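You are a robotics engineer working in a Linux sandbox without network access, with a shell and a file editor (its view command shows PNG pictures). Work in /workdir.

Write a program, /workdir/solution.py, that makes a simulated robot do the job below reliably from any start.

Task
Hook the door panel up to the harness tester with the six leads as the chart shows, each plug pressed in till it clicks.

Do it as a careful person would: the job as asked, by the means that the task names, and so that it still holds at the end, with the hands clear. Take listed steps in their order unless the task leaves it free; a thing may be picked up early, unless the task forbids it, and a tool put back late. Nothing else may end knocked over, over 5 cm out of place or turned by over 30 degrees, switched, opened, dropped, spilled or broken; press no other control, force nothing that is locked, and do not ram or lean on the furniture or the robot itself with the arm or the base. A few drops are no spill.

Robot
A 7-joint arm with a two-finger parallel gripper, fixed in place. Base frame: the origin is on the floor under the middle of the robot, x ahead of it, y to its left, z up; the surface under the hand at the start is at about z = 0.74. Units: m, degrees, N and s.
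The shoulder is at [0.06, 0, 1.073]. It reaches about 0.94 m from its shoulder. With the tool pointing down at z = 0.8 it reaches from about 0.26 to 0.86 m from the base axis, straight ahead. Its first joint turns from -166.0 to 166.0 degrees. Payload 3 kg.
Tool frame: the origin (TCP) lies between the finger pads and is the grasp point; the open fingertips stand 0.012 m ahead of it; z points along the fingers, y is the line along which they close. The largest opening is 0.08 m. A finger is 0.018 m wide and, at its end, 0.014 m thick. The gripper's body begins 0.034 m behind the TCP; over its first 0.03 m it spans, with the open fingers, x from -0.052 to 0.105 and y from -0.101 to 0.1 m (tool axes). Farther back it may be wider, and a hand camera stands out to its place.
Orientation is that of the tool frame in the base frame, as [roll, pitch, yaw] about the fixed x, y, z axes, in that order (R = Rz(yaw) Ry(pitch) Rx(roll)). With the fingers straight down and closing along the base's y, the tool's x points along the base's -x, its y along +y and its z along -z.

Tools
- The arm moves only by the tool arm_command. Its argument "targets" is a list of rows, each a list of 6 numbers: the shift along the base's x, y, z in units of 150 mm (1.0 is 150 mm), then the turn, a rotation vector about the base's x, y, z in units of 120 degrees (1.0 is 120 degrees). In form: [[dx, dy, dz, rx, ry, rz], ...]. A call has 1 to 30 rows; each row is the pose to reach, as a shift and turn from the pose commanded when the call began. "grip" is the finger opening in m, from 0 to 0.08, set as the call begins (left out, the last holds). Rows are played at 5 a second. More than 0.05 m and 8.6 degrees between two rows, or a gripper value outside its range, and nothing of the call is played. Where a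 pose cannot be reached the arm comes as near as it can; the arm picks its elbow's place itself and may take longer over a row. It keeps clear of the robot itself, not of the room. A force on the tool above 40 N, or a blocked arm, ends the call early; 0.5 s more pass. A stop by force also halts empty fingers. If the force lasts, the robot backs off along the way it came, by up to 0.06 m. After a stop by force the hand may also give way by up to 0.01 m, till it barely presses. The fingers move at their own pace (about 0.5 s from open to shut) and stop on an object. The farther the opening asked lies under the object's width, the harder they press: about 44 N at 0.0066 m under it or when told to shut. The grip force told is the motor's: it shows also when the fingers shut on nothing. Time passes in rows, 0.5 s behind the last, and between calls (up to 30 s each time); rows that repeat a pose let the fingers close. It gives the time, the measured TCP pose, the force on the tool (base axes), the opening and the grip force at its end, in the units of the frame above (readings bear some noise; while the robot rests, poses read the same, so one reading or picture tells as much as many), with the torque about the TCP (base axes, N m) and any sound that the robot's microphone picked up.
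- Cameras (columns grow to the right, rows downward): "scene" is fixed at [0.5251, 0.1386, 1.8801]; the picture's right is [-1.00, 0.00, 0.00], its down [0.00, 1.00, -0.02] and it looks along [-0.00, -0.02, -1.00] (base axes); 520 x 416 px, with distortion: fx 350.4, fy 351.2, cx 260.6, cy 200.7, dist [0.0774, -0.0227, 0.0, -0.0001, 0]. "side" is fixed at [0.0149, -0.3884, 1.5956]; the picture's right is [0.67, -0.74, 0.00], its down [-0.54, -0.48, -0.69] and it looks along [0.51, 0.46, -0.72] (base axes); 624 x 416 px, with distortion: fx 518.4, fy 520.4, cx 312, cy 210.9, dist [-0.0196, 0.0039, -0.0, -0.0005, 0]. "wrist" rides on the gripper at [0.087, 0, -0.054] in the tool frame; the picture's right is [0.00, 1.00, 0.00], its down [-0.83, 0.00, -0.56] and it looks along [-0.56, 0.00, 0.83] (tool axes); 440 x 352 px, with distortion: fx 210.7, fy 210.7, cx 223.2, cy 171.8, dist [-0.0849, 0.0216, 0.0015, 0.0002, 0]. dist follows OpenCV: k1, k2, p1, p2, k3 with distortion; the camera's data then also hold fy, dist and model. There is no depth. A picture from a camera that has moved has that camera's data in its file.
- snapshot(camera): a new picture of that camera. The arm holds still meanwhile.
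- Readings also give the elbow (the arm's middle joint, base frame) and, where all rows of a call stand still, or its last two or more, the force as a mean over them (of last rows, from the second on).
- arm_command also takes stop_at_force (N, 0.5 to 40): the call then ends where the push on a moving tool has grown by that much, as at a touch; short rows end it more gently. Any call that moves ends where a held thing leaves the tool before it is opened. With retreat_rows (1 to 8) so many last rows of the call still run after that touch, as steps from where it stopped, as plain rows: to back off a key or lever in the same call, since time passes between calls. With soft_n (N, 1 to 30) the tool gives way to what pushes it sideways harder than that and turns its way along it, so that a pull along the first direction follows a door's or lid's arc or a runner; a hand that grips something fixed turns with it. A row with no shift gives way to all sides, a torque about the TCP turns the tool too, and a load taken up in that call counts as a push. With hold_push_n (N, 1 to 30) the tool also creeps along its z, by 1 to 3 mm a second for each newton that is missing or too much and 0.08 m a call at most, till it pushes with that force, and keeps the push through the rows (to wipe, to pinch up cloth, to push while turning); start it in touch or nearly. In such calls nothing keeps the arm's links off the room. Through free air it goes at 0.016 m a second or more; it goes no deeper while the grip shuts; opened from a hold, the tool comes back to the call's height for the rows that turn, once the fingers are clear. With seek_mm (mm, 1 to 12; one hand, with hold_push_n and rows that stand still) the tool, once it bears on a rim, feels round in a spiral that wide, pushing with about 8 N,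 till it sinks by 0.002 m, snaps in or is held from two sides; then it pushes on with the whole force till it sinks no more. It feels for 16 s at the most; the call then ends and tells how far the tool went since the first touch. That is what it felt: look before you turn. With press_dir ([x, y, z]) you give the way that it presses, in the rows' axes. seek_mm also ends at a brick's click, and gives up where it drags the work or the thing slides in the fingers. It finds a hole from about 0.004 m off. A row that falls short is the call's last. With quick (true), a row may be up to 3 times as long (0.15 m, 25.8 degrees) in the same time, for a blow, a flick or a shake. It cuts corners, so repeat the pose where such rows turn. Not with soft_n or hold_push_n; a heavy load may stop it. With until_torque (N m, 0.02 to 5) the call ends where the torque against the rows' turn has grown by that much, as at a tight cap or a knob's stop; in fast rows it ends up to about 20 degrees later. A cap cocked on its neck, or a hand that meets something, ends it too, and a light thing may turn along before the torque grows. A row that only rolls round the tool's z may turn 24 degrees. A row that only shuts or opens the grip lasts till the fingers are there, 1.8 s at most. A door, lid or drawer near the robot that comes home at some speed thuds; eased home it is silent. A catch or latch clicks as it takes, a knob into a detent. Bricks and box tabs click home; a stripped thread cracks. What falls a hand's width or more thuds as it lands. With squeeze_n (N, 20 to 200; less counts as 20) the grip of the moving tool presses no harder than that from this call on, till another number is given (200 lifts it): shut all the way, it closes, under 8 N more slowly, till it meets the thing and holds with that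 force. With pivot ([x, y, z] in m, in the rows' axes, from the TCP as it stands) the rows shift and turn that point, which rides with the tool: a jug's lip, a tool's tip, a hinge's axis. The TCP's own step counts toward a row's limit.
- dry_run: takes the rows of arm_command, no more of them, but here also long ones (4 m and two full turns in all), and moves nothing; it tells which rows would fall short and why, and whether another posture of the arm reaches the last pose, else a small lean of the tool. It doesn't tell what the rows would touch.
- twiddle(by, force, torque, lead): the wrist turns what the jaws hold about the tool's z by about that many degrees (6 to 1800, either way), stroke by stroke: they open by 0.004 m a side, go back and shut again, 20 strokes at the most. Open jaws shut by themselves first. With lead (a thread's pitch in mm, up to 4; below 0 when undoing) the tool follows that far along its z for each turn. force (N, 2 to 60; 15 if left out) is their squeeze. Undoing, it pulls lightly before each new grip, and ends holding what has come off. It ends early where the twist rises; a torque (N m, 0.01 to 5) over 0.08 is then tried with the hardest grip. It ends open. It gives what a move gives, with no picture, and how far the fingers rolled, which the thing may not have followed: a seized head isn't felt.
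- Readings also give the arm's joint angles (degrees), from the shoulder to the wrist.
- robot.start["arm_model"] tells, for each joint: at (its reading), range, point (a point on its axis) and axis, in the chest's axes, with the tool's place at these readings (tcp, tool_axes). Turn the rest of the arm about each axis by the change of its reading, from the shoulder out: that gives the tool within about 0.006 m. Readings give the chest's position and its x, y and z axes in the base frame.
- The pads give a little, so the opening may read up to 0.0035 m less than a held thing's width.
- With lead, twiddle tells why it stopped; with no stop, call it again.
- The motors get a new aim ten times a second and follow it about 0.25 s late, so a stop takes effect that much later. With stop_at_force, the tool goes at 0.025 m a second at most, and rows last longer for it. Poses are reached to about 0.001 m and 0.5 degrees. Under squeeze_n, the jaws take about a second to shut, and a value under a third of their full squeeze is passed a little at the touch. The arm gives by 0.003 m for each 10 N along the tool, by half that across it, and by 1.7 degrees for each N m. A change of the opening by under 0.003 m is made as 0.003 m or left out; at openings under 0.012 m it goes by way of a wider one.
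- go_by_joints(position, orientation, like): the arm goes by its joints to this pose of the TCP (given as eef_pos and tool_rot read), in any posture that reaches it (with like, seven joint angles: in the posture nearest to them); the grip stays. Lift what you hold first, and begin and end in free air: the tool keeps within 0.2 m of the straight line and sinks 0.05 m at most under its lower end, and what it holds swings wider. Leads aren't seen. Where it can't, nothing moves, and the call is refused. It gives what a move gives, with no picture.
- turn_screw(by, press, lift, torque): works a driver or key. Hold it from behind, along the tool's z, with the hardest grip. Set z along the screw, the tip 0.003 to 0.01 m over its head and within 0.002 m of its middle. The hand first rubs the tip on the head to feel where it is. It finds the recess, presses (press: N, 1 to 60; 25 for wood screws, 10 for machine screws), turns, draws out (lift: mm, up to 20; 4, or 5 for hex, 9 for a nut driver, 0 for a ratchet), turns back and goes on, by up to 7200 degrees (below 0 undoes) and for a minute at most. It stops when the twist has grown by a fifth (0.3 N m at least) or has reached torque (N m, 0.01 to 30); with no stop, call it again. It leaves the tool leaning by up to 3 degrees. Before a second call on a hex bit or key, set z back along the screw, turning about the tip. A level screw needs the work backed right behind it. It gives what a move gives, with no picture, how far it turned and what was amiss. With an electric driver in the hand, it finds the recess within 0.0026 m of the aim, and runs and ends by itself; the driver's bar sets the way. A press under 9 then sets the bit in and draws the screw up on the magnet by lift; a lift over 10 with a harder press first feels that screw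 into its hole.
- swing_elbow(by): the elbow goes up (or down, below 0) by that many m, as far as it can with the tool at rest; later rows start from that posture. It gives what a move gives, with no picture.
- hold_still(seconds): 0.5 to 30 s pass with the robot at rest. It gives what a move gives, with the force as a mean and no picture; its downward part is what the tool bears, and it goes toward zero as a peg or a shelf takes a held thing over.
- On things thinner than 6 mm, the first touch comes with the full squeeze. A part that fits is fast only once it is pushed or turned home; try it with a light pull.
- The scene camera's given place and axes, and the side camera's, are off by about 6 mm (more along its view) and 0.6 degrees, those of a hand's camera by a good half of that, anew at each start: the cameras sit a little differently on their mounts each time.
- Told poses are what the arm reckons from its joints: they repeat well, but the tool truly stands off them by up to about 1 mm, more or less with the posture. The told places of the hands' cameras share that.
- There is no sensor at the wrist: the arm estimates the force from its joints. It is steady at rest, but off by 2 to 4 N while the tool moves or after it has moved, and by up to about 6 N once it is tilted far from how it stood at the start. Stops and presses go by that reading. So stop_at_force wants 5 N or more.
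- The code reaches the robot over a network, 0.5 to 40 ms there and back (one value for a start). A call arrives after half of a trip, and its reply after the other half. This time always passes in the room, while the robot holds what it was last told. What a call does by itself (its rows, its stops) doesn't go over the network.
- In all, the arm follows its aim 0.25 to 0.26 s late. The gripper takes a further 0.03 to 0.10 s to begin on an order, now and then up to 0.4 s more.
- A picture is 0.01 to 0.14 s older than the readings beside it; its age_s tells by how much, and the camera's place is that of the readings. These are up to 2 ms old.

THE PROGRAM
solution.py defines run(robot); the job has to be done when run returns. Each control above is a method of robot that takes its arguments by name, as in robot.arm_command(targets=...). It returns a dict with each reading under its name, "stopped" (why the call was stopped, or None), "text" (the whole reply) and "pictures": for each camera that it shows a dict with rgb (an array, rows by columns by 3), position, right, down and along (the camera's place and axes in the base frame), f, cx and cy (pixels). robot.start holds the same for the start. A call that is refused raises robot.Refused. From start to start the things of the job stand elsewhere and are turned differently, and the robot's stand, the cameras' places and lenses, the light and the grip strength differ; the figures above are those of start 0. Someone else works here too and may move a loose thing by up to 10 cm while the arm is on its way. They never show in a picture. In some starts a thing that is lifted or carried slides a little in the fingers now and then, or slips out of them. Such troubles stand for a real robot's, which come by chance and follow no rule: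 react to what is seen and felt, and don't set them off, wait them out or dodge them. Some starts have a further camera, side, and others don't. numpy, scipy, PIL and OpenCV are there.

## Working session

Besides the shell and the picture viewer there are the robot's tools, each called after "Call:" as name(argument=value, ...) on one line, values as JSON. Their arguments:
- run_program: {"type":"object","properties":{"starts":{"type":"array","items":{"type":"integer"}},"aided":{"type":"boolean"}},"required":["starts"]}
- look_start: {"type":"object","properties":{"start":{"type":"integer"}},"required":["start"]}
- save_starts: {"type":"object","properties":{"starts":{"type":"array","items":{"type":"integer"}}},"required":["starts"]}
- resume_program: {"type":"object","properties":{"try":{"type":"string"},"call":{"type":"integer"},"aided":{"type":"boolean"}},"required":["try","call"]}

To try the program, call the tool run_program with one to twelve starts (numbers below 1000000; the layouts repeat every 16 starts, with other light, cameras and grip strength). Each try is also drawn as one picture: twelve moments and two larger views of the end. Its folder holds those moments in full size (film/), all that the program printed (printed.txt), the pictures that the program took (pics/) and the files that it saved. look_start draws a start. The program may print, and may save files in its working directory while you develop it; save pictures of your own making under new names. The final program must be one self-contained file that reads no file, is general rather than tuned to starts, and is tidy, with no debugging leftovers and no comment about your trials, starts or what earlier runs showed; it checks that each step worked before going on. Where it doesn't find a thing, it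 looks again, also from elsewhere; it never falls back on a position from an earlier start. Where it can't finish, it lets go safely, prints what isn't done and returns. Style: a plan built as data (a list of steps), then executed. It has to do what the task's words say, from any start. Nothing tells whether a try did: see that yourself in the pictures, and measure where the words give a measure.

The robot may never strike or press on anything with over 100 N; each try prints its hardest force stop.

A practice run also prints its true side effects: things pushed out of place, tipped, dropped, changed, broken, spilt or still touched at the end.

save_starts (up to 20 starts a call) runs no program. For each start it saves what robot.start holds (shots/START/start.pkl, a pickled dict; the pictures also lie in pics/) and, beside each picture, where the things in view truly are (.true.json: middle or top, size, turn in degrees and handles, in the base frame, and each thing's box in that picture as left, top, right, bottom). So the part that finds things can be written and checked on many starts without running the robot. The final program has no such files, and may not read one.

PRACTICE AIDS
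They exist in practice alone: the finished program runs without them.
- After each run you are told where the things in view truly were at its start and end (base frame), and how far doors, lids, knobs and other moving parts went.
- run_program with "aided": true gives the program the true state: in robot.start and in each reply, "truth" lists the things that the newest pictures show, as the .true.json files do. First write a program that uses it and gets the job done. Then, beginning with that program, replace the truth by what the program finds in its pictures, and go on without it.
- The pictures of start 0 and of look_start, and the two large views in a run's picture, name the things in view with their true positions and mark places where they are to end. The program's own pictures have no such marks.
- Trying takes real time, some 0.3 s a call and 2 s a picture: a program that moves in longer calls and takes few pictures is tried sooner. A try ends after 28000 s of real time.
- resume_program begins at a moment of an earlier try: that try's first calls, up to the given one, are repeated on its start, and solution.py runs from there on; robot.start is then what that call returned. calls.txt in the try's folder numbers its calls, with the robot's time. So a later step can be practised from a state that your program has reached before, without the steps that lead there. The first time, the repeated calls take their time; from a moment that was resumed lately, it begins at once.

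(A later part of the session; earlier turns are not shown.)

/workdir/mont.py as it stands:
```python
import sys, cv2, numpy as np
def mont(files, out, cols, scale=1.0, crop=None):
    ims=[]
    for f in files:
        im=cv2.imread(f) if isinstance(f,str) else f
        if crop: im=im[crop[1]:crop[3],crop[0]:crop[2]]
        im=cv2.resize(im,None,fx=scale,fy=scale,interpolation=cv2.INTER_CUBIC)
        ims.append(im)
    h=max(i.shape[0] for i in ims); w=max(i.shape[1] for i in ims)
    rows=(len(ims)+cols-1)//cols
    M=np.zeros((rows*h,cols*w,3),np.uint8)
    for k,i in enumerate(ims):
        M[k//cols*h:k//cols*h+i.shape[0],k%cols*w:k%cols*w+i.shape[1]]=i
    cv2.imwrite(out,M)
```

View /workdir/v/wrist.png

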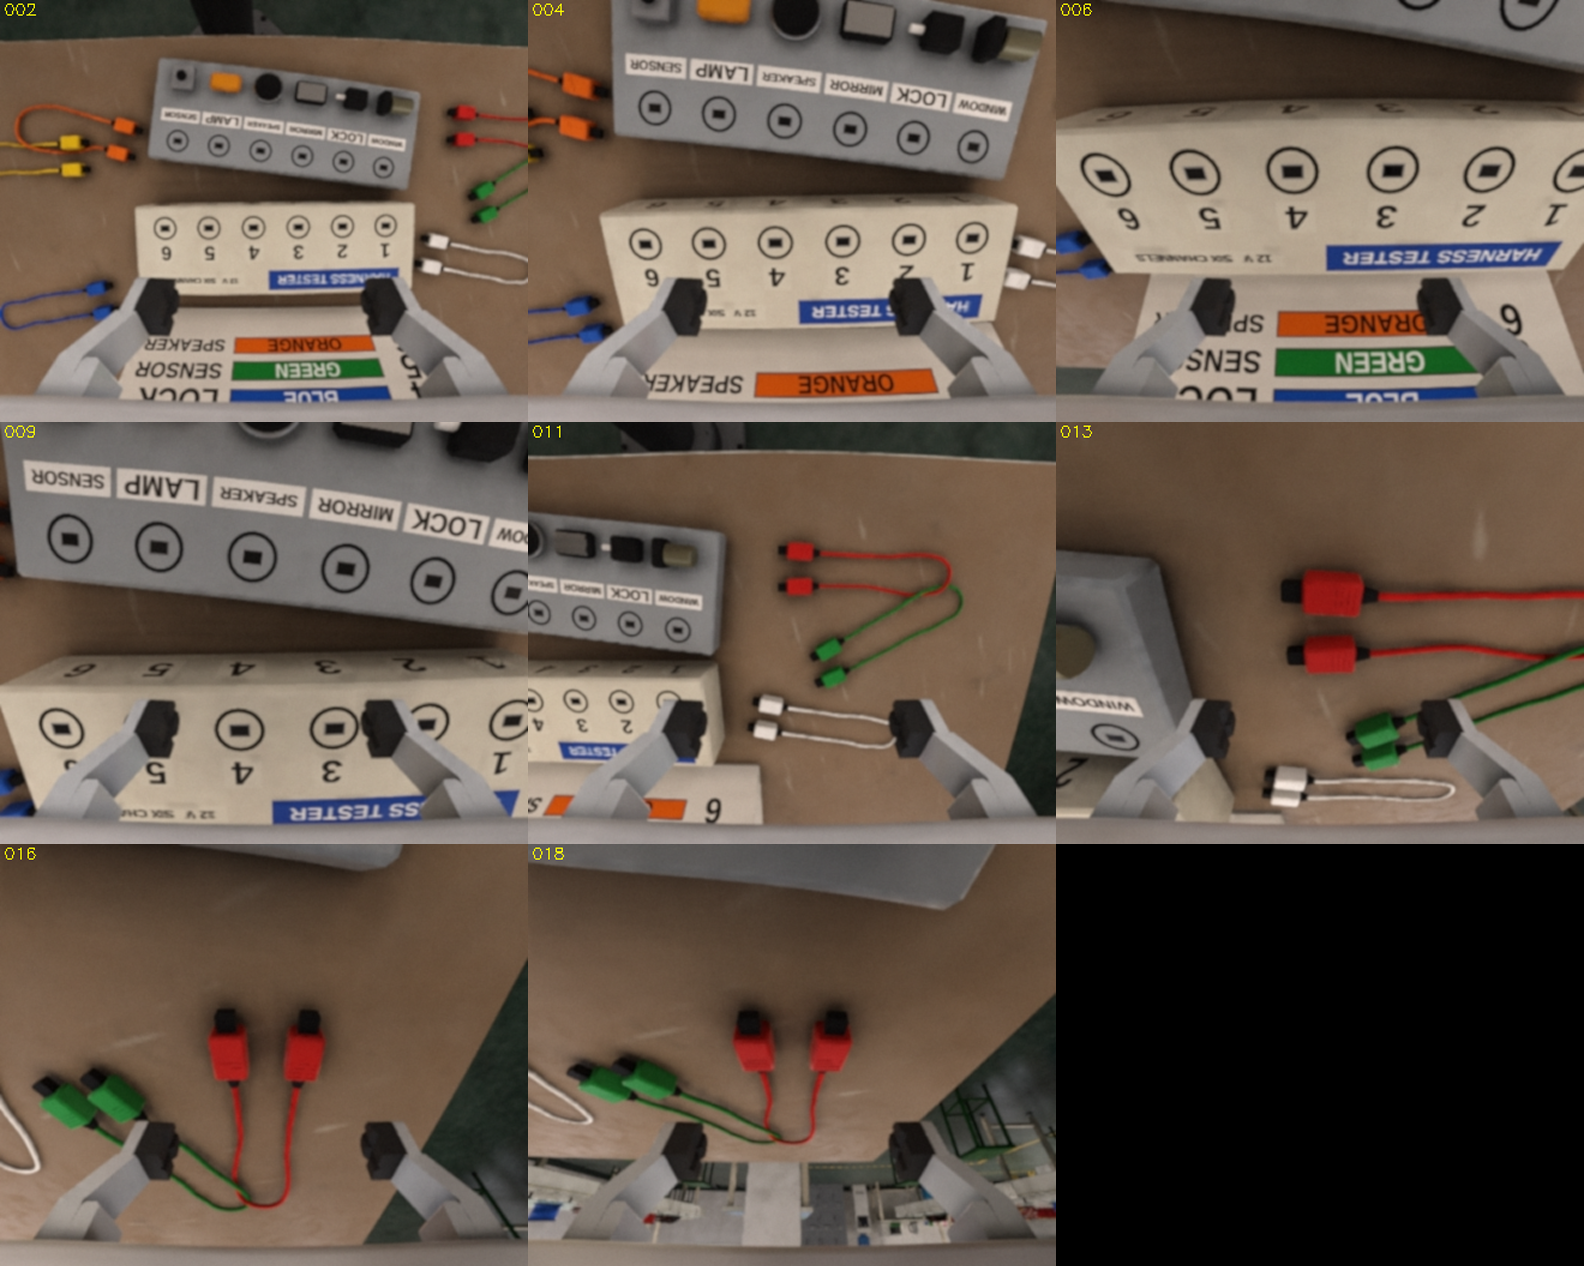

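```bash
cd /workdir && python - <<'E'
import pickle,numpy as np,cv2
from mont import mont
ims=[]
for s in range(16):
    st=pickle.load(open(f'shots/{s}/start.pkl','rb'))
    print(s,np.round(st['eef_pos'],2),np.round(st['tool_rot']),np.round(st['joint angles']),np.round(st['pictures']['scene']['position'],2),list(st['pictures']))
    ims.append(st['pictures']['scene']['rgb'][...,::-1].copy())
mont(ims,'v/scenes.png',4,0.9)
st=pickle.load(open(f'shots/0/start.pkl','rb'))
print(st.keys()); print(st['arm_model']); print({k:v for k,v in st['pictures']['wrist'].items() if k!='rgb'})
print(st['text'])
E
```

```text
0 [0.39 0.35 1.08] [180.   0. 180.] [ 47. -13.   0. 131.   0.  61.  47.] [0.53 0.14 1.88] ['scene', 'wrist', 'side']
1 [ 0.13 -0.52  1.  ] [ 180.    0. -180.] [-82.   1.  -1. 128.   0.  51. -83.] [ 0.29 -0.01  1.77] ['scene', 'wrist', 'side']
2 [0.01 0.47 1.08] [ 180.    0. -180.] [ 49. -19.  44. 132.  15.  63.  85.] [0.16 0.11 1.85] ['scene', 'wrist', 'side']
3 [0.23 0.48 1.1 ] [ 180.    0. -180.] [ 69.  -7.   1. 122.   0.  64.  70.] [0.38 0.18 1.81] ['scene', 'wrist', 'side']
4 [0.2  0.35 1.07] [ 180.    0. -180.] [ 67. -30.   1. 148.   1.  62.  68.] [0.16 0.34 1.87] ['scene', 'wrist', 'side']
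5 [0.45 0.19 1.09] [ 180.    0. -180.] [ 26. -20.   0. 138.   0.  63.  26.] [0.07 0.47 1.8 ] ['scene', 'wrist', 'side']
6 [0.4  0.09 1.06] [-180.    0. -180.] [ 16. -34.  -1. 154.  -0.  60.  16.] [0.04 0.44 1.81] ['scene', 'wrist', 'side']
7 [0.42 0.24 1.04] [ 180.    0. -180.] [ 33. -18.   1. 142.   0.  55.  33.] [0.16 0.15 2.15] ['scene', 'wrist', 'side']
8 [0.1  0.37 1.  ] [-180.    0. -180.] [ 76. -26.   8. 156.   4.  50.  80.] [0.12 0.29 1.84] ['scene', 'wrist', 'side']
9 [0.45 0.33 1.1 ] [-180.    0.  180.] [ 40.  -7.   1. 123.   0.  64.  40.] [ 0.21 -0.13  1.79] ['scene', 'wrist', 'side']
10 [0.39 0.29 1.08] [-180.    0.  180.] [ 41. -19.   0. 138.   0.  61.  41.] [0.42 0.29 1.82] ['scene', 'wrist', 'side']
11 [0.37 0.33 1.11] [ 180.    0. -180.] [ 46. -18.   1. 132.   0.  66.  47.] [0.39 0.07 2.16] ['scene', 'wrist', 'side']
12 [ 0.35 -0.34  1.07] [ 180.    0. -180.] [  3. -27. -48. 137. -22.  63. -32.] [ 0.41 -0.32  1.87] ['scene', 'wrist', 'side']
13 [0.51 0.16 1.04] [180.   0. 180.] [ 20. -10.   0. 135.   0.  55.  20.] [0.08 0.4  1.78] ['scene', 'wrist', 'side']
14 [0.13 0.4  1.05] [ 180.    0. -180.] [ 79. -24.   2. 146.   1.  58.  80.] [0.01 0.45 1.81] ['scene', 'wrist', 'side']
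15 [0.41 0.26 1.05] [-180.   -0. -180.] [ 35. -18.   2. 141.   1.  57.  36.] [0.7  0.24 1.77] ['scene', 'wrist', 'side']
dict_keys(['stopped', 'text', 'clock', 'eef_pos', 'tool_rot', 'contact_force', 'torque', 'opening', 'finger_force', 'joint angles', 'elbow', 'chest position', 'chest axes', 'pictures', 'arm_model'])
{'at': [46.8, -12.82, 0.05, 131.34, 0.08, 61.38, 46.94], 'range': [[-164.0, 164.0], [-99.0, 99.0], [-164.0, 164.0], [6.0, 174.0], [-164.0, 164.0], [-33.0, 179.0], [-209.0, 119.0]], 'point': [[0.06, 0.0, 0.0], [0.06, 0.0, 0.0], [0.012, -0.0511, 0.3081], [0.067, 0.0076, 0.3264], [0.3247, 0.2825, 0.2156], [0.3247, 0.2825, 0.2156], [0.385, 0.3468, 0.1087]], 'axis': [[0.0, 0.0, 1.0], [-0.7289, 0.6846, 0.0], [-0.1519, -0.1617, 0.9751], [-0.7295, 0.6839, -0.0002], [0.601, 0.6409, -0.4775], [-0.7291, 0.6845, 0.0011], [0.0004, 0.002, -1.0]], 'slides': [False, False, False, False, False, False, False], 'tcp': [0.3851, 0.347, 0.0087], 'tool_axes': [[-1.0, 0.0023, -0.0004], [0.0023, 1.0, 0.002], [0.0004, 0.002, -1.0]]}
{'position': array([0.2993, 0.3469, 1.1345]), 'right': array([0.003 , 1.    , 0.0027]), 'down': array([ 0.8269, -0.0039,  0.5622]), 'along': array([ 5.622e-01,  6.000e-04, -8.269e-01]), 'f': 210.7, 'cx': 223.2, 'cy': 171.8, 'fy': 210.7, 'dist': array([-0.0849,  0.0216,  0.0015,  0.0002,  0.    ]), 'model': 'radial', 'age_s': 0.029}
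clock: 0.0
eef_pos: [0.3851, 0.3471, 1.0816]
tool_rot: [179.9, 0.0, 179.8]
contact_force: [0.0, 0.0, 0.0]
torque: [0.0, 0.0, 0.0]
opening: 0.08
finger_force: 0.0
joint angles: [46.8, -12.8, 0.1, 131.3, 0.1, 61.4, 46.9]
elbow: [0.0669, 0.0082, 1.3989]
chest position: [0.0001, 0.0002, 1.0729]
chest axes: [[1.0, -0.0004, 0.0], [0.0004, 1.0, 0.0], [0.0, 0.0, 1.0]]
```

View /workdir/v/scenes.png

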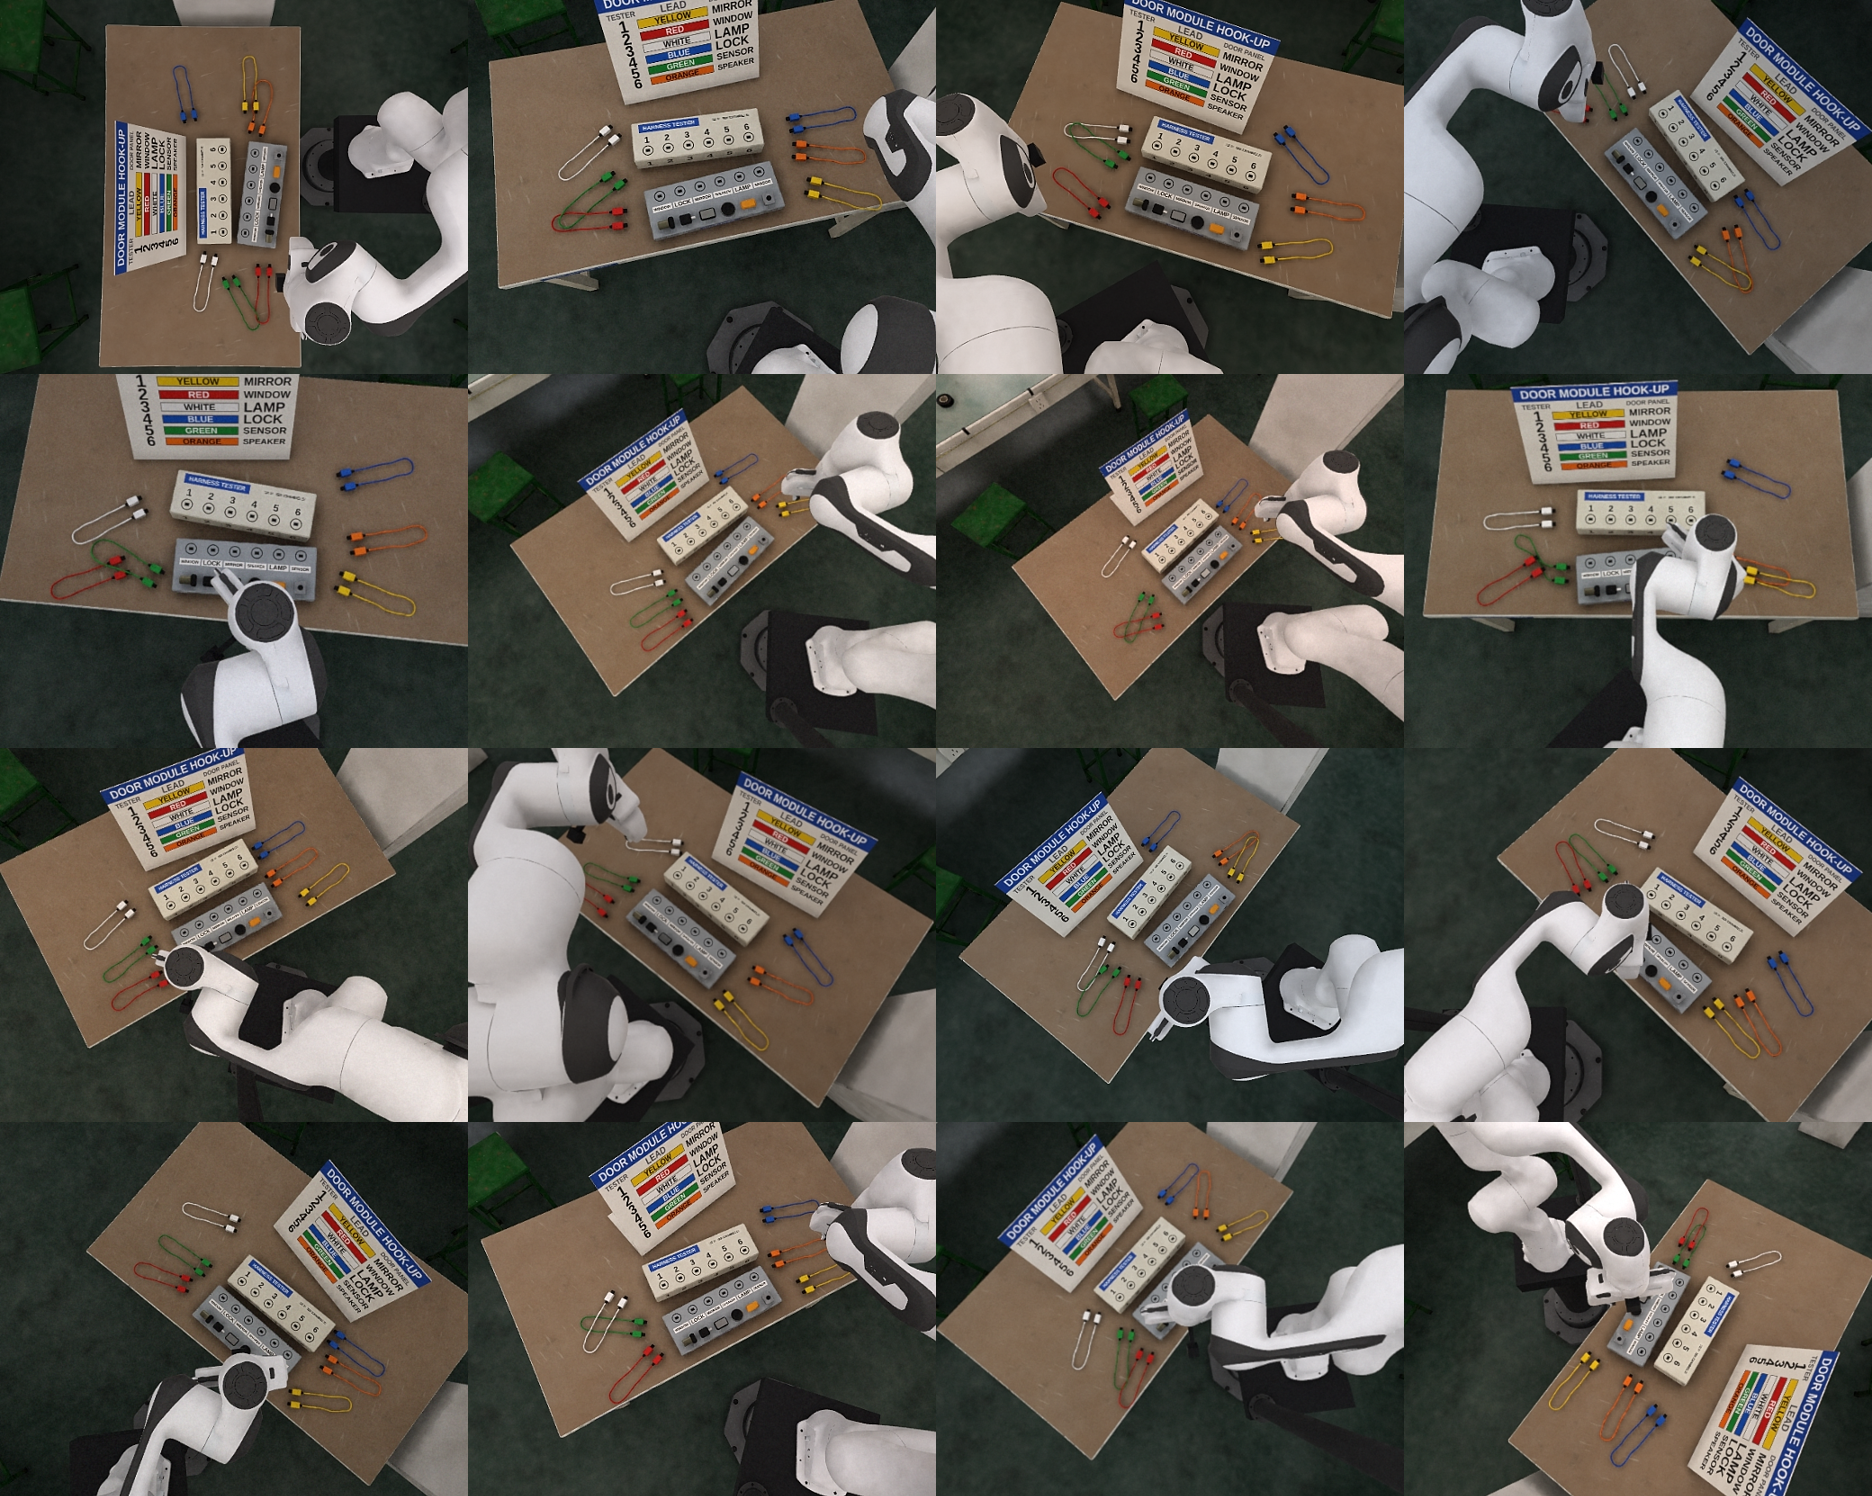

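```bash
mkdir -p /workdir/src && cd /workdir && cat > src/a_base.py <<'E'
"""Hook the door panel up to the harness tester with six leads, as the chart shows."""
import itertools

import cv2
import numpy as np
from scipy.optimize import least_squares, linear_sum_assignment, minimize
from scipy.spatial.transform import Rotation

# Sizes of the parts, in m.
TABLE_Z = 0.74
PITCH = 0.055                       # from socket to socket
RING = 0.0135                       # radius of the dark ring round a socket
SOCKET_X = (np.arange(6) - 2.5) * PITCH
BOX_END = 0.175                     # half length of either box
HEIGHT = {"tester": 0.060, "panel": 0.034}
DEPTH = {"tester": (-0.028, 0.084), "panel": (-0.106, 0.026)}   # about the socket row

X, Y, Z = np.eye(3)
DOWN = np.diag([-1.0, 1.0, -1.0])


class Trouble(Exception):
    """A step did not work; the message says what was seen or felt."""


# ---------------------------------------------------------------- geometry

def turn(axis, degrees):
    return Rotation.from_rotvec(np.asarray(axis, float) * degrees, degrees=True).as_matrix()


def frame(position=(0, 0, 0), rotation=np.eye(3)):
    pose = np.eye(4)
    pose[:3, :3], pose[:3, 3] = rotation, position
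    return pose


def nudge(six):
    """The frame of a shift (m) and a rotation vector (rad)."""
    return frame(six[:3], cv2.Rodrigues(np.array(six[3:6], float))[0])


def apply(pose, points):
    return np.asarray(points, float) @ pose[:3, :3].T + pose[:3, 3]


def inverse(pose):
    return frame(-pose[:3, :3].T @ pose[:3, 3], pose[:3, :3].T)


def shifted(pose, by):
    return frame(pose[:3, 3] + by, pose[:3, :3])


def unit(vector):
    return vector / np.linalg.norm(vector)


def heading(vector):
    return np.degrees(np.arctan2(vector[1], vector[0]))


def wrap(degrees, low=-180.0):
    return (degrees - low) % 360.0 + low


def angle_between(a, b):
    return np.degrees(np.arccos(np.clip(unit(a) @ unit(b), -1, 1)))


def hand(position, facing, tilt=0.0):
    """A tool pose whose camera looks toward the heading `facing`; tilt > 0 raises the camera."""
    return frame(position, turn(Z, facing) @ turn(Y, tilt) @ DOWN)


def plane_points(pose, xs, ys):
    """A grid of points in a frame's x-y plane, rows along ys."""
    x, y = np.meshgrid(xs, ys)
    return apply(pose, np.stack([x, y, np.zeros_like(x)], -1))


# ---------------------------------------------------------------- pictures

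class Picture:
    """A picture with its camera model; `mount` corrects the camera's told place."""

    def __init__(self, data, mount=np.eye(4)):
        self.rgb = np.asarray(data["rgb"], np.float32)
        self.grey = self.rgb.mean(2)
        axes = Rotation.from_matrix(np.array([data["right"], data["down"], data["along"]]).T)
        self.told = frame(data["position"], axes.as_matrix())
        self.pose = self.told @ mount
        self.focal = np.array([data["f"], data.get("fy", data["f"])])
        self.centre = np.array([data["cx"], data["cy"]])
        self.dist = np.array(data.get("dist", np.zeros(5)), float)

    def project(self, points, pose=None):
        local = apply(inverse(self.pose if pose is None else pose), points)
        depth = np.maximum(local[..., 2], 1e-3)
        x, y = np.clip(local[..., 0] / depth, -9, 9), np.clip(local[..., 1] / depth, -9, 9)
        k1, k2, p1, p2, k3 = self.dist
        r2 = np.minimum(x * x + y * y, 3.0)
        radial = 1 + r2 * (k1 + r2 * (k2 + r2 * k3))
        u = x * radial + 2 * p1 * x * y + p2 * (r2 + 2 * x * x)
        v = y * radial + 2 * p2 * x * y + p1 * (r2 + 2 * y * y)
        return np.stack([u, v], -1) * self.focal + self.centre

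    def rays(self, pixels):
        matrix = np.array([[self.focal[0], 0, self.centre[0]],
                           [0, self.focal[1], self.centre[1]], [0, 0, 1]])
        flat = cv2.undistortPointsIter(np.array(pixels, float).reshape(-1, 1, 2), matrix,
                                       self.dist, None, None, (3, 20, 1e-9)).reshape(-1, 2)
        rays = np.c_[flat, np.ones(len(flat))] @ self.pose[:3, :3].T
        return rays / np.linalg.norm(rays, axis=1, keepdims=True)

    def sample(self, image, points, outside=0.0):
        """An image of this picture's size, read where a 2-D array of points shows."""
        pixels = self.project(points).astype(np.float32)
        return cv2.remap(image, pixels[..., 0], pixels[..., 1], cv2.INTER_LINEAR,
                         borderValue=(outside,) * 3)


# ---------------------------------------------------------------- the two boxes

class Box:
    """A box with six sockets. Its frame: on the top amid the row, x to the right, y away."""

    def __init__(self, name, x, y, z, yaw):
        self.name = name
        self.place = np.array([x, y, z, yaw], float)

    @property
    def pose(self):
        return frame(self.place[:3], turn(Z, self.place[3]))

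    @property
    def sockets(self):
        return apply(self.pose, np.outer(SOCKET_X, X))

    @property
    def away(self):
        return self.place[3] + 90


def ring_pattern(step, blur, reach):
    """How a socket looks from above: a dark ring round a dark hole."""
    count = int(round(reach / step))
    fine = (np.arange((2 * count + 1) * 5) - (5 * count + 2)) * step / 5
    radius = np.hypot(*np.meshgrid(fine, fine))
    light = 1.0 - (np.abs(radius - RING + 0.0008) < 0.0009) - (radius < 0.0048)
    light = cv2.GaussianBlur(light.astype(np.float32), (0, 0), blur / step * 5)
    return np.ascontiguousarray(light[2::5, 2::5])


def socket_rows(picture, name):
    """Rows of six sockets at the height of the named box, best first, as (score, Box, light)."""
    step, z = 0.002, TABLE_Z + HEIGHT[name]
    xs, ys = np.arange(0.1, 0.9, step), np.arange(-0.7, 0.7, step)
    top = picture.sample(picture.grey, plane_points(frame(Z * z), xs, ys))
    pixel = (picture.pose[2, 3] - z) / picture.focal[0]
    pattern = ring_pattern(step, 0.7 * pixel, 0.018)
    half = len(pattern) // 2
    padded = cv2.copyMakeBorder(top, half, half, half, half, cv2.BORDER_REPLICATE)
    match = cv2.matchTemplate(padded, pattern, cv2.TM_CCOEFF_NORMED)
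    mean = cv2.blur(top, (15, 15))
    match[cv2.blur(top * top, (15, 15)) - mean ** 2 < (0.06 * mean) ** 2 + 4] = 0
    peaks = np.argwhere((match == cv2.dilate(match, np.ones((9, 9)))) & (match > 0.4))
    peaks = peaks[np.argsort(-match[tuple(peaks.T)])[:80]]
    near = cv2.dilate(match, np.ones((3, 3)))
    rows = []
    for a, b in itertools.combinations(peaks, 2):
        if abs(np.linalg.norm(a - b) * step / (5 * PITCH) - 1) < 0.03:
            cells = tuple(np.rint(np.linspace(a, b, 6)).astype(int).T)
            middle = np.array([xs[0], ys[0]]) + (a + b)[::-1] / 2 * step
            yaw = wrap(heading((b - a)[::-1]) - heading(middle), -180) % 180 - 180 + heading(middle)
            score = (near[cells].mean() + near[cells].min()) / 2
            rows.append((score, Box(name, *middle, z, yaw), np.median(mean[cells])))
    return sorted(rows, key=lambda row: -row[0])
E
cat > t_rows.py <<'E'
import pickle,sys,time
exec(open('src/a_base.py').read())
for s in range(16):
    st=pickle.load(open(f'shots/{s}/start.pkl','rb'))
    for cam in ('scene','side','wrist'):
        p=Picture(st['pictures'][cam]); t=time.time()
        r=socket_rows(p,'tester')[:3]
        print(s,cam,[(round(float(a),2),np.round(b.place[[0,1,3]],3).tolist(),int(c)) for a,b,c in r],round(time.time()-t,2))
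E
python t_rows.py
```

```text
0 scene [(0.86, [0.473, 0.152, -97.125], 102), (0.81, [0.566, 0.145, -89.187], 136), (0.53, [0.602, 0.146, -89.182], 159)] 0.07
0 side [(0.82, [0.469, 0.138, -97.125], 98), (0.75, [0.58, 0.147, -89.187], 130), (0.18, [0.528, 0.118, -123.232], 110)] 0.03
0 wrist [(0.81, [0.574, 0.142, -89.17], 155), (0.36, [0.611, 0.088, -85.443], 172), (0.28, [0.592, 0.143, -81.694], 163)] 0.02
1 scene [(0.82, [0.452, -0.301, -132.944], 104), (0.77, [0.54, -0.382, -139.044], 139), (0.37, [0.562, -0.407, -137.035], 164)] 0.03
1 side [(0.82, [0.486, -0.284, -132.614], 96), (0.79, [0.565, -0.379, -139.086], 132), (0.41, [0.585, -0.403, -136.753], 149)] 0.03
1 wrist [(0.63, [0.55, -0.381, -139.354], 142), (0.09, [0.754, -0.196, -136.193], 107), (0.03, [0.555, -0.533, -79.354], 139)] 0.02
2 scene [(0.83, [0.352, 0.319, -47.056], 98), (0.78, [0.415, 0.393, -47.862], 131), (0.49, [0.278, 0.398, -47.386], 98)] 0.03
2 side [(0.8, [0.352, 0.301, -47.099], 102), (0.75, [0.405, 0.397, -47.862], 137), (0.16, [0.325, 0.349, -52.874], 99)] 0.02
2 wrist [(0.77, [0.398, 0.393, -47.67], 139), (0.2, [0.41, 0.406, -40.236], 151), (0.14, [0.41, 0.42, 28.474], 126)] 0.02
3 scene [(0.84, [0.447, 0.357, -45.585], 93), (0.37, [0.37, 0.429, -44.091], 93), (0.37, [0.678, 0.288, -54.273], 72)] 0.03
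3 side [(0.86, [0.468, 0.334, -46.193], 103), (0.8, [0.522, 0.432, -51.47], 135), (0.32, [0.486, 0.47, -49.764], 138)] 0.02
3 wrist [(0.73, [0.514, 0.428, -51.47], 141), (0.21, [0.527, 0.44, -44.119], 150), (0.15, [0.461, 0.341, -8.591], 104)] 0.02
4 scene [(0.85, [0.31, 0.486, -43.229], 102), (0.79, [0.362, 0.569, -49.932], 138), (0.27, [0.377, 0.581, -42.138], 151)] 0.02
4 side [(0.84, [0.327, 0.484, -43.516], 126), (0.82, [0.368, 0.579, -49.932], 165), (0.26, [0.472, 0.449, -51.727], 139)] 0.02
4 wrist [(0.72, [0.369, 0.582, -49.883], 146), (0.23, [0.383, 0.595, -42.138], 159), (0.16, [0.327, 0.484, -4.3], 119)] 0.02
5 scene [(0.86, [0.366, 0.433, -38.204], 119), (0.85, [0.451, 0.494, -45.288], 155), (0.5, [0.283, 0.502, -39.319], 118)] 0.03
5 side [(0.77, [0.333, 0.423, -38.991], 107), (0.73, [0.441, 0.479, -46.157], 139), (0.28, [0.38, 0.39, -37.367], 109)] 0.02
5 wrist [(0.14, [0.58, 0.521, 24.687], 154)] 0.02
6 scene [(0.84, [0.419, 0.388, -44.136], 158), (0.84, [0.34, 0.345, -44.109], 117), (0.55, [0.264, 0.421, -44.7], 118)] 0.03
6 side [(0.77, [0.318, 0.355, -43.5], 102), (0.38, [0.235, 0.431, -42.686], 103), (0.32, [0.39, 0.275, -47.099], 105)] 0.02
6 wrist [] 0.02
7 scene [(0.71, [0.468, 0.457, -45.291], 152), (0.44, [0.491, 0.479, -43.247], 170), (0.27, [0.481, 0.47, -37.768], 161)] 0.05
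7 side [(0.79, [0.379, 0.4, -39.966], 109), (0.57, [0.417, 0.363, -41.386], 110), (0.4, [0.292, 0.471, -39.491], 108)] 0.02
7 wrist [(0.2, [0.43, 0.337, -42.357], 100), (0.14, [0.535, 0.438, -130.018], 117), (0.13, [0.516, 0.454, 39.806], 117)] 0.02
8 scene [(0.85, [0.276, 0.377, -45.9], 108), (0.83, [0.354, 0.444, -45.0], 145), (0.66, [0.313, 0.337, -46.79], 108)] 0.03
8 side [(0.8, [0.301, 0.345, -45.597], 91), (0.76, [0.367, 0.439, -45.0], 123), (0.18, [0.309, 0.358, -89.591], 92)] 0.02
8 wrist [(0.56, [0.358, 0.437, -44.7], 136)] 0.02
9 scene [(0.89, [0.424, 0.096, -92.49], 98), (0.88, [0.534, 0.095, -93.247], 131), (0.53, [0.416, -0.015, -94.115], 97)] 0.03
9 side [(0.85, [0.424, 0.115, -92.472], 115), (0.48, [0.574, 0.127, -93.247], 174), (0.38, [0.741, -0.011, -84.732], 124)] 0.03
9 wrist [(0.79, [0.532, 0.108, -93.27], 137), (0.42, [0.568, 0.107, -92.472], 169), (0.37, [0.563, 0.107, -90.412], 167)] 0.02
10 scene [(0.85, [0.56, 0.034, -95.042], 107), (0.84, [0.673, 0.039, -90.406], 141), (0.53, [0.709, 0.04, -90.409], 167)] 0.03
10 side [(0.85, [0.544, 0.025, -95.006], 68), (0.43, [0.702, 0.057, -90.0], 110), (0.41, [0.697, 0.057, -87.969], 108)] 0.03
10 wrist [(0.82, [0.67, 0.048, -90.0], 137), (0.36, [0.537, -0.004, -95.46], 105), (0.21, [0.546, -0.035, -24.687], 90)] 0.02
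11 scene [(0.81, [0.56, 0.445, -38.341], 144), (0.44, [0.579, 0.47, -35.967], 162), (0.29, [0.568, 0.455, -43.561], 150)] 0.03
11 side [(0.81, [0.48, 0.378, -45.591], 105), (0.16, [0.671, 0.301, -7.284], 64), (0.14, [0.491, 0.408, 6.86], 111)] 0.02
11 wrist [(0.84, [0.544, 0.461, -37.036], 154), (0.39, [0.563, 0.487, -34.958], 174), (0.32, [0.555, 0.476, -29.335], 165)] 0.02
12 scene [(0.82, [0.494, -0.463, -135.872], 128), (0.79, [0.447, -0.393, -137.361], 96), (0.42, [0.516, -0.486, -133.831], 147)] 0.03
12 side [(0.73, [0.431, -0.409, -137.981], 92), (0.72, [0.515, -0.475, -136.157], 125), (0.15, [0.44, -0.414, -180.843], 104)] 0.02
12 wrist [(0.8, [0.502, -0.473, -135.872], 142), (0.13, [0.421, -0.154, -75.15], 43), (0.11, [0.478, -0.153, -99.392], 45)] 0.02
13 scene [(0.81, [0.349, 0.44, -43.516], 109), (0.81, [0.43, 0.502, -47.891], 147), (0.49, [0.269, 0.517, -44.415], 110)] 0.03
13 side [(0.78, [0.322, 0.441, -44.091], 112), (0.77, [0.427, 0.498, -48.196], 146), (0.18, [0.473, 0.287, -46.79], 94)] 0.02
13 wrist [(0.12, [0.614, 0.476, 19.213], 133)] 0.02
14 scene [(0.86, [0.373, 0.491, -47.314], 152), (0.47, [0.445, 0.405, -49.62], 152), (0.47, [0.397, 0.512, -45.872], 169)] 0.03
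14 side [(0.82, [0.355, 0.479, -47.921], 150), (0.81, [0.303, 0.377, -48.614], 111), (0.19, [0.332, 0.184, -100.305], 78)] 0.02
14 wrist [(0.8, [0.349, 0.485, -47.361], 162), (0.29, [0.362, 0.498, -39.699], 173), (0.2, [0.23, 0.445, -44.091], 133)] 0.02
15 scene [(0.87, [0.388, 0.368, -39.053], 119), (0.83, [0.426, 0.456, -43.264], 159), (0.44, [0.447, 0.48, -41.225], 181)] 0.03
15 side [(0.85, [0.374, 0.371, -38.726], 116), (0.81, [0.437, 0.449, -42.686], 151), (0.64, [0.414, 0.336, -39.588], 118)] 0.03
15 wrist [(0.42, [0.505, 0.373, -42.589], 149), (0.08, [0.658, 0.375, 10.568], 137), (0.04, [0.651, 0.408, -3.247], 143)] 0.02
```

```bash
cd /workdir && cat > src/b_arm.py <<'E'


# ---------------------------------------------------------------- the arm

class Arm:
    """Moves the tool and keeps the newest readings."""

    def __init__(self, robot):
        self.robot, self.state = robot, robot.start
        self.model = robot.start["arm_model"]
        self.chest = frame(robot.start["chest position"], np.array(robot.start["chest axes"]).T)
        self.correction = np.eye(4)
        self.told_mount = inverse(self.pose) @ Picture(robot.start["pictures"]["wrist"]).told

    @property
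    def pose(self):
        rotation = Rotation.from_euler("xyz", self.state["tool_rot"], degrees=True)
        return frame(self.state["eef_pos"], rotation.as_matrix())

    @property
    def position(self):
        return self.pose[:3, 3]

    @property
    def force(self):
        return np.array(self.state.get("mean force", self.state["contact_force"]), float)

    def snap(self, camera="wrist"):
        data = self.robot.snapshot(camera=camera)["pictures"][camera]
        return Picture(data, self.correction if camera == "wrist" else np.eye(4))

    def viewpoint(self, target, distance, facing, tilt):
        """The tool pose that has the target in the clear part of the hand's picture."""
        camera = hand((0, 0, 0), facing, tilt) @ self.told_mount
        return hand(target - apply(camera, unit(Z - 0.2 * Y) * distance), facing, tilt)

    def forward(self, joints):
        """The tool pose at these joint angles, and its Jacobian."""
        pose, axes, points = self.chest, [], []
        for axis, point, change in zip(self.model["axis"], self.model["point"],
                                       joints - np.array(self.model["at"])):
            axes.append(pose[:3, :3] @ axis)
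            points.append(apply(pose, point))
            spin = cv2.Rodrigues(np.radians(change) * np.array(axis))[0]
            pose = pose @ frame(point - spin @ point, spin)
        pose = pose @ frame(self.model["tcp"], np.array(self.model["tool_axes"]).T)
        return pose, np.vstack([np.cross(axes, pose[:3, 3] - np.array(points)).T, np.transpose(axes)])

    def posture(self, pose):
        """Joint angles for a pose with the elbow up, or None where there are none."""
        azimuth, facing, _ = self.parts(pose)
        joints = np.array([azimuth, 20, 0, 115, 0, 45, azimuth - facing])
        for _ in range(30):
            now, jacobian = self.forward(joints)
            error = np.r_[pose[:3, 3] - now[:3, 3],
                          cv2.Rodrigues(pose[:3, :3] @ now[:3, :3].T)[0].ravel()]
            if np.abs(error).max() < 1e-3:
                low, high = np.array(self.model["range"]).T
                return joints if np.all((joints > low + 4) & (joints < high - 4)) else None
            scaled = jacobian * [1, 1, 0.5, 1, 0.5, 1, 1]
            step = scaled.T @ np.linalg.solve(scaled @ scaled.T + 1e-4 * np.eye(6), error)
            step = np.degrees(step) * [1, 1, 0.5, 1, 0.5, 1, 1]
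            joints = joints + step * min(1.0, 20 / np.abs(step).max())
        return None

    @staticmethod
    def parts(pose):
        """A pose's azimuth, its facing within the wrist's range, and its lean."""
        azimuth = heading(pose[:3, 3])
        upright = Rotation.from_matrix(pose[:3, :3] @ DOWN)
        _, _, z, w = upright.as_quat()
        facing = wrap(2 * np.degrees(np.arctan2(z, w)), azimuth - 135)
        lean = (Rotation.from_matrix(turn(Z, -facing)) * upright).as_rotvec(degrees=True)
        return azimuth, facing, lean

    def line(self, start, goal, step=0.04):
        """Poses from start to goal that turn the way the wrist can."""
        (_, facing0, lean0), (_, facing1, lean1) = self.parts(start), self.parts(goal)
        swing = np.hypot(facing1 - facing0, np.linalg.norm(lean1 - lean0))
        count = int(max(np.linalg.norm(goal[:3, 3] - start[:3, 3]) / step, swing / 7.5)) + 1
        return [frame(start[:3, 3] + share * (goal[:3, 3] - start[:3, 3]),
                      turn(Z, facing0 + share * (facing1 - facing0))
                      @ turn(lean0 + share * (lean1 - lean0), 1.0) @ DOWN)
                for share in np.arange(1, count + 1) / count]

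    def play(self, poses, **options):
        """Run through the poses; returns why the arm stopped early, or None."""
        while poses:
            start, rows = self.pose, []
            for pose in poses[:30]:
                spin = Rotation.from_matrix(pose[:3, :3] @ start[:3, :3].T).as_rotvec(degrees=True)
                if np.linalg.norm(spin) > 165 and rows:
                    break
                rows.append([*((pose[:3, 3] - start[:3, 3]) / 0.15).tolist(), *(spin / 120).tolist()])
            self.state = self.robot.arm_command(targets=rows, **options)
            poses = poses[len(rows):]
            if self.state["stopped"]:
                return self.state["stopped"]
            if poses and np.linalg.norm(self.position - start[:3, 3] - np.array(rows[-1][:3]) * 0.15) > 0.006:
                return "fell short"
        return None

    def go(self, *goals, step=0.04, **options):
        poses, start = [], self.pose
        for goal in goals:
            poses += self.line(start, goal, step)
            start = goal
        return self.play(poses, **options)
E
cat > src/z_collect.py <<'E'


import pickle
def run(robot):
    arm = Arm(robot); log=[]
    def snap(tag, cam='wrist'):
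        r = robot.snapshot(camera=cam); log.append(dict(tag=tag, pic=r['pictures'][cam], truth=r.get('truth'), pose=arm.pose, q=arm.state['joint angles']))
        return Picture(r['pictures'][cam])
    def go(T):
        why = arm.go(T)
        q = arm.posture(T)
        print(why, np.round(arm.position - T[:3,3],3), np.round(arm.state['joint angles']).astype(int), None if q is None else np.round(q).astype(int))
    rows = socket_rows(Picture(robot.start['pictures']['scene']), 'tester')
    box = rows[0][1]
    go(arm.viewpoint(box.pose[:3,3], 0.34, box.away, 15))
    pic = snap('over')
    rows = [r for r in socket_rows(pic, 'tester') if r[0] > 0.55]
    print([(round(float(a),2),np.round(b.place[[0,1,3]],3).tolist(),int(c)) for a,b,c in rows])
    tester = max(rows[:2], key=lambda r: r[2])[1]
    mid = apply(tester.pose, [0,-0.05,-0.013]); away = tester.away
    for k,(x,d,f,t) in enumerate([(0,0.2,0,0),(0.03,0.22,-65,22),(-0.03,0.2,80,0),(0,0.2,165,12)]):
        go(arm.viewpoint(mid+tester.pose[:3,0]*x, d, away+f, t)); snap('ring%d'%k)
    go(arm.viewpoint(apply(tester.pose,[0,-0.13,-0.026]), 0.2, away, 20)); snap('labels')
    go(arm.viewpoint(apply(tester.pose,[0,0.22,0.10]), 0.32, away, -25)); snap('chart')
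    for side in (-1,1):
        c = apply(tester.pose,[0.3*side,-0.04,-0.06])
        go(arm.viewpoint(c, 0.33, away, 15)); snap('side%d'%side)
        go(arm.viewpoint(c, 0.26, away-60*side, 10)); snap('sideb%d'%side)
        c = apply(tester.pose,[0.25*side,-0.08,-0.06])
        go(arm.viewpoint(c, 0.2, away, 0)); snap('sidec%d'%side)
        go(arm.viewpoint(c, 0.3, away, 0))
    r = robot.dry_run(targets=[[0,0,-0.5,0,0,0],[3,0,-0.5,0,0,0]]); print({k:v for k,v in r.items() if k!='truth'})
    pickle.dump(dict(log=log,start=robot.start), open('log.pkl','wb'))
E
cat src/a_base.py src/b_arm.py src/z_collect.py > solution.py && python - <<'E'
exec(open('/workdir/solution.py').read())
import pickle
class R: start=pickle.load(open('/workdir/shots/0/start.pkl','rb'))
a=Arm(R)
print(a.forward(np.array(R.start['joint angles']))[0], a.pose, a.told_mount)
for r in (0.35,0.45,0.55,0.65,0.75,0.82):
  for f,t in ((0,0),(0,-20),(0,-35),(90,35),(0,35)):
    q=a.posture(hand([r,0,0.76],f,t)); print(r,f,t,None if q is None else np.round(q).astype(int),end=' | ')
  print()
E
```

```text
[[-1.00000189e+00  1.31708017e-03  3.16037055e-04  3.85110872e-01]
 [ 1.31694081e-03  1.00000170e+00  2.07785814e-03  3.47468622e-01]
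 [-3.17901226e-04  2.07735785e-03 -9.99999871e-01  1.08172775e+00]
 [ 0.00000000e+00  0.00000000e+00  0.00000000e+00  1.00000000e+00]] [[-9.99993908e-01  3.49064610e-03  6.09233293e-06  3.85100000e-01]
 [ 3.49065142e-03  9.99992385e-01  1.74531773e-03  3.47100000e-01]
 [-4.23516474e-22  1.74532837e-03 -9.99998477e-01  1.08160000e+00]
 [ 0.00000000e+00  0.00000000e+00  0.00000000e+00  1.00000000e+00]] [[ 5.46625615e-04 -8.26972255e-01 -5.62242466e-01  8.57987791e-02]
 [ 9.99999400e-01 -8.16580389e-05  1.09232983e-03 -4.07168042e-04]
 [-9.49238082e-04 -5.62242726e-01  8.26971714e-01 -5.29007912e-02]
 [ 0.00000000e+00  0.00000000e+00  0.00000000e+00  1.00000000e+00]]
0.35 0 0 None | 0.35 0 -20 None | 0.35 0 -35 None | 0.35 90 35 [ 30  16 -19 160 -69  31 -11] | 0.35 0 35 [  0  20   0 150   0  46   0] | 
0.45 0 0 [  0  20   0 155   0   5   0] | 0.45 0 -20 None | 0.45 0 -35 None | 0.45 90 35 [ 32  24 -23 146 -56  31 -26] | 0.45 0 35 [  0  29   0 131   0  56   0] | 
0.55 0 0 [  0  28   0 137   0  16   0] | 0.55 0 -20 [  0  31   0 146   0 -17   0] | 0.55 0 -35 None | 0.55 90 35 [ 30  33 -22 130 -44  34 -40] | 0.55 0 35 [  0  40   0 109   0  67   0] | 
0.65 0 0 [  0  37   0 116   0  26   0] | 0.65 0 -20 [  0  37   0 128   0  -5   0] | 0.65 0 -35 [  0  42   0 131   0 -28   0] | 0.65 90 35 [ 25  43 -19 110 -35  41 -51] | 0.65 0 35 [ 0 54  0 80  0 80  0] | 
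0.75 0 0 [ 0 50  0 91  0 39  0] | 0.75 0 -20 [  0  47   0 106   0   7   0] | 0.75 0 -35 [  0  50   0 111   0 -16   0] | 0.75 90 35 [ 19  56 -15  85 -29  51 -60] | 0.75 0 35 None | 
0.82 0 0 [ 0 63  0 65  0 52  0] | 0.82 0 -20 [ 0 56  0 87  0 17  0] | 0.82 0 -35 [ 0 57  0 94  0 -6  0] | 0.82 90 35 [ 15  70 -13  57 -25  62 -67] | 0.82 0 35 None | 
```

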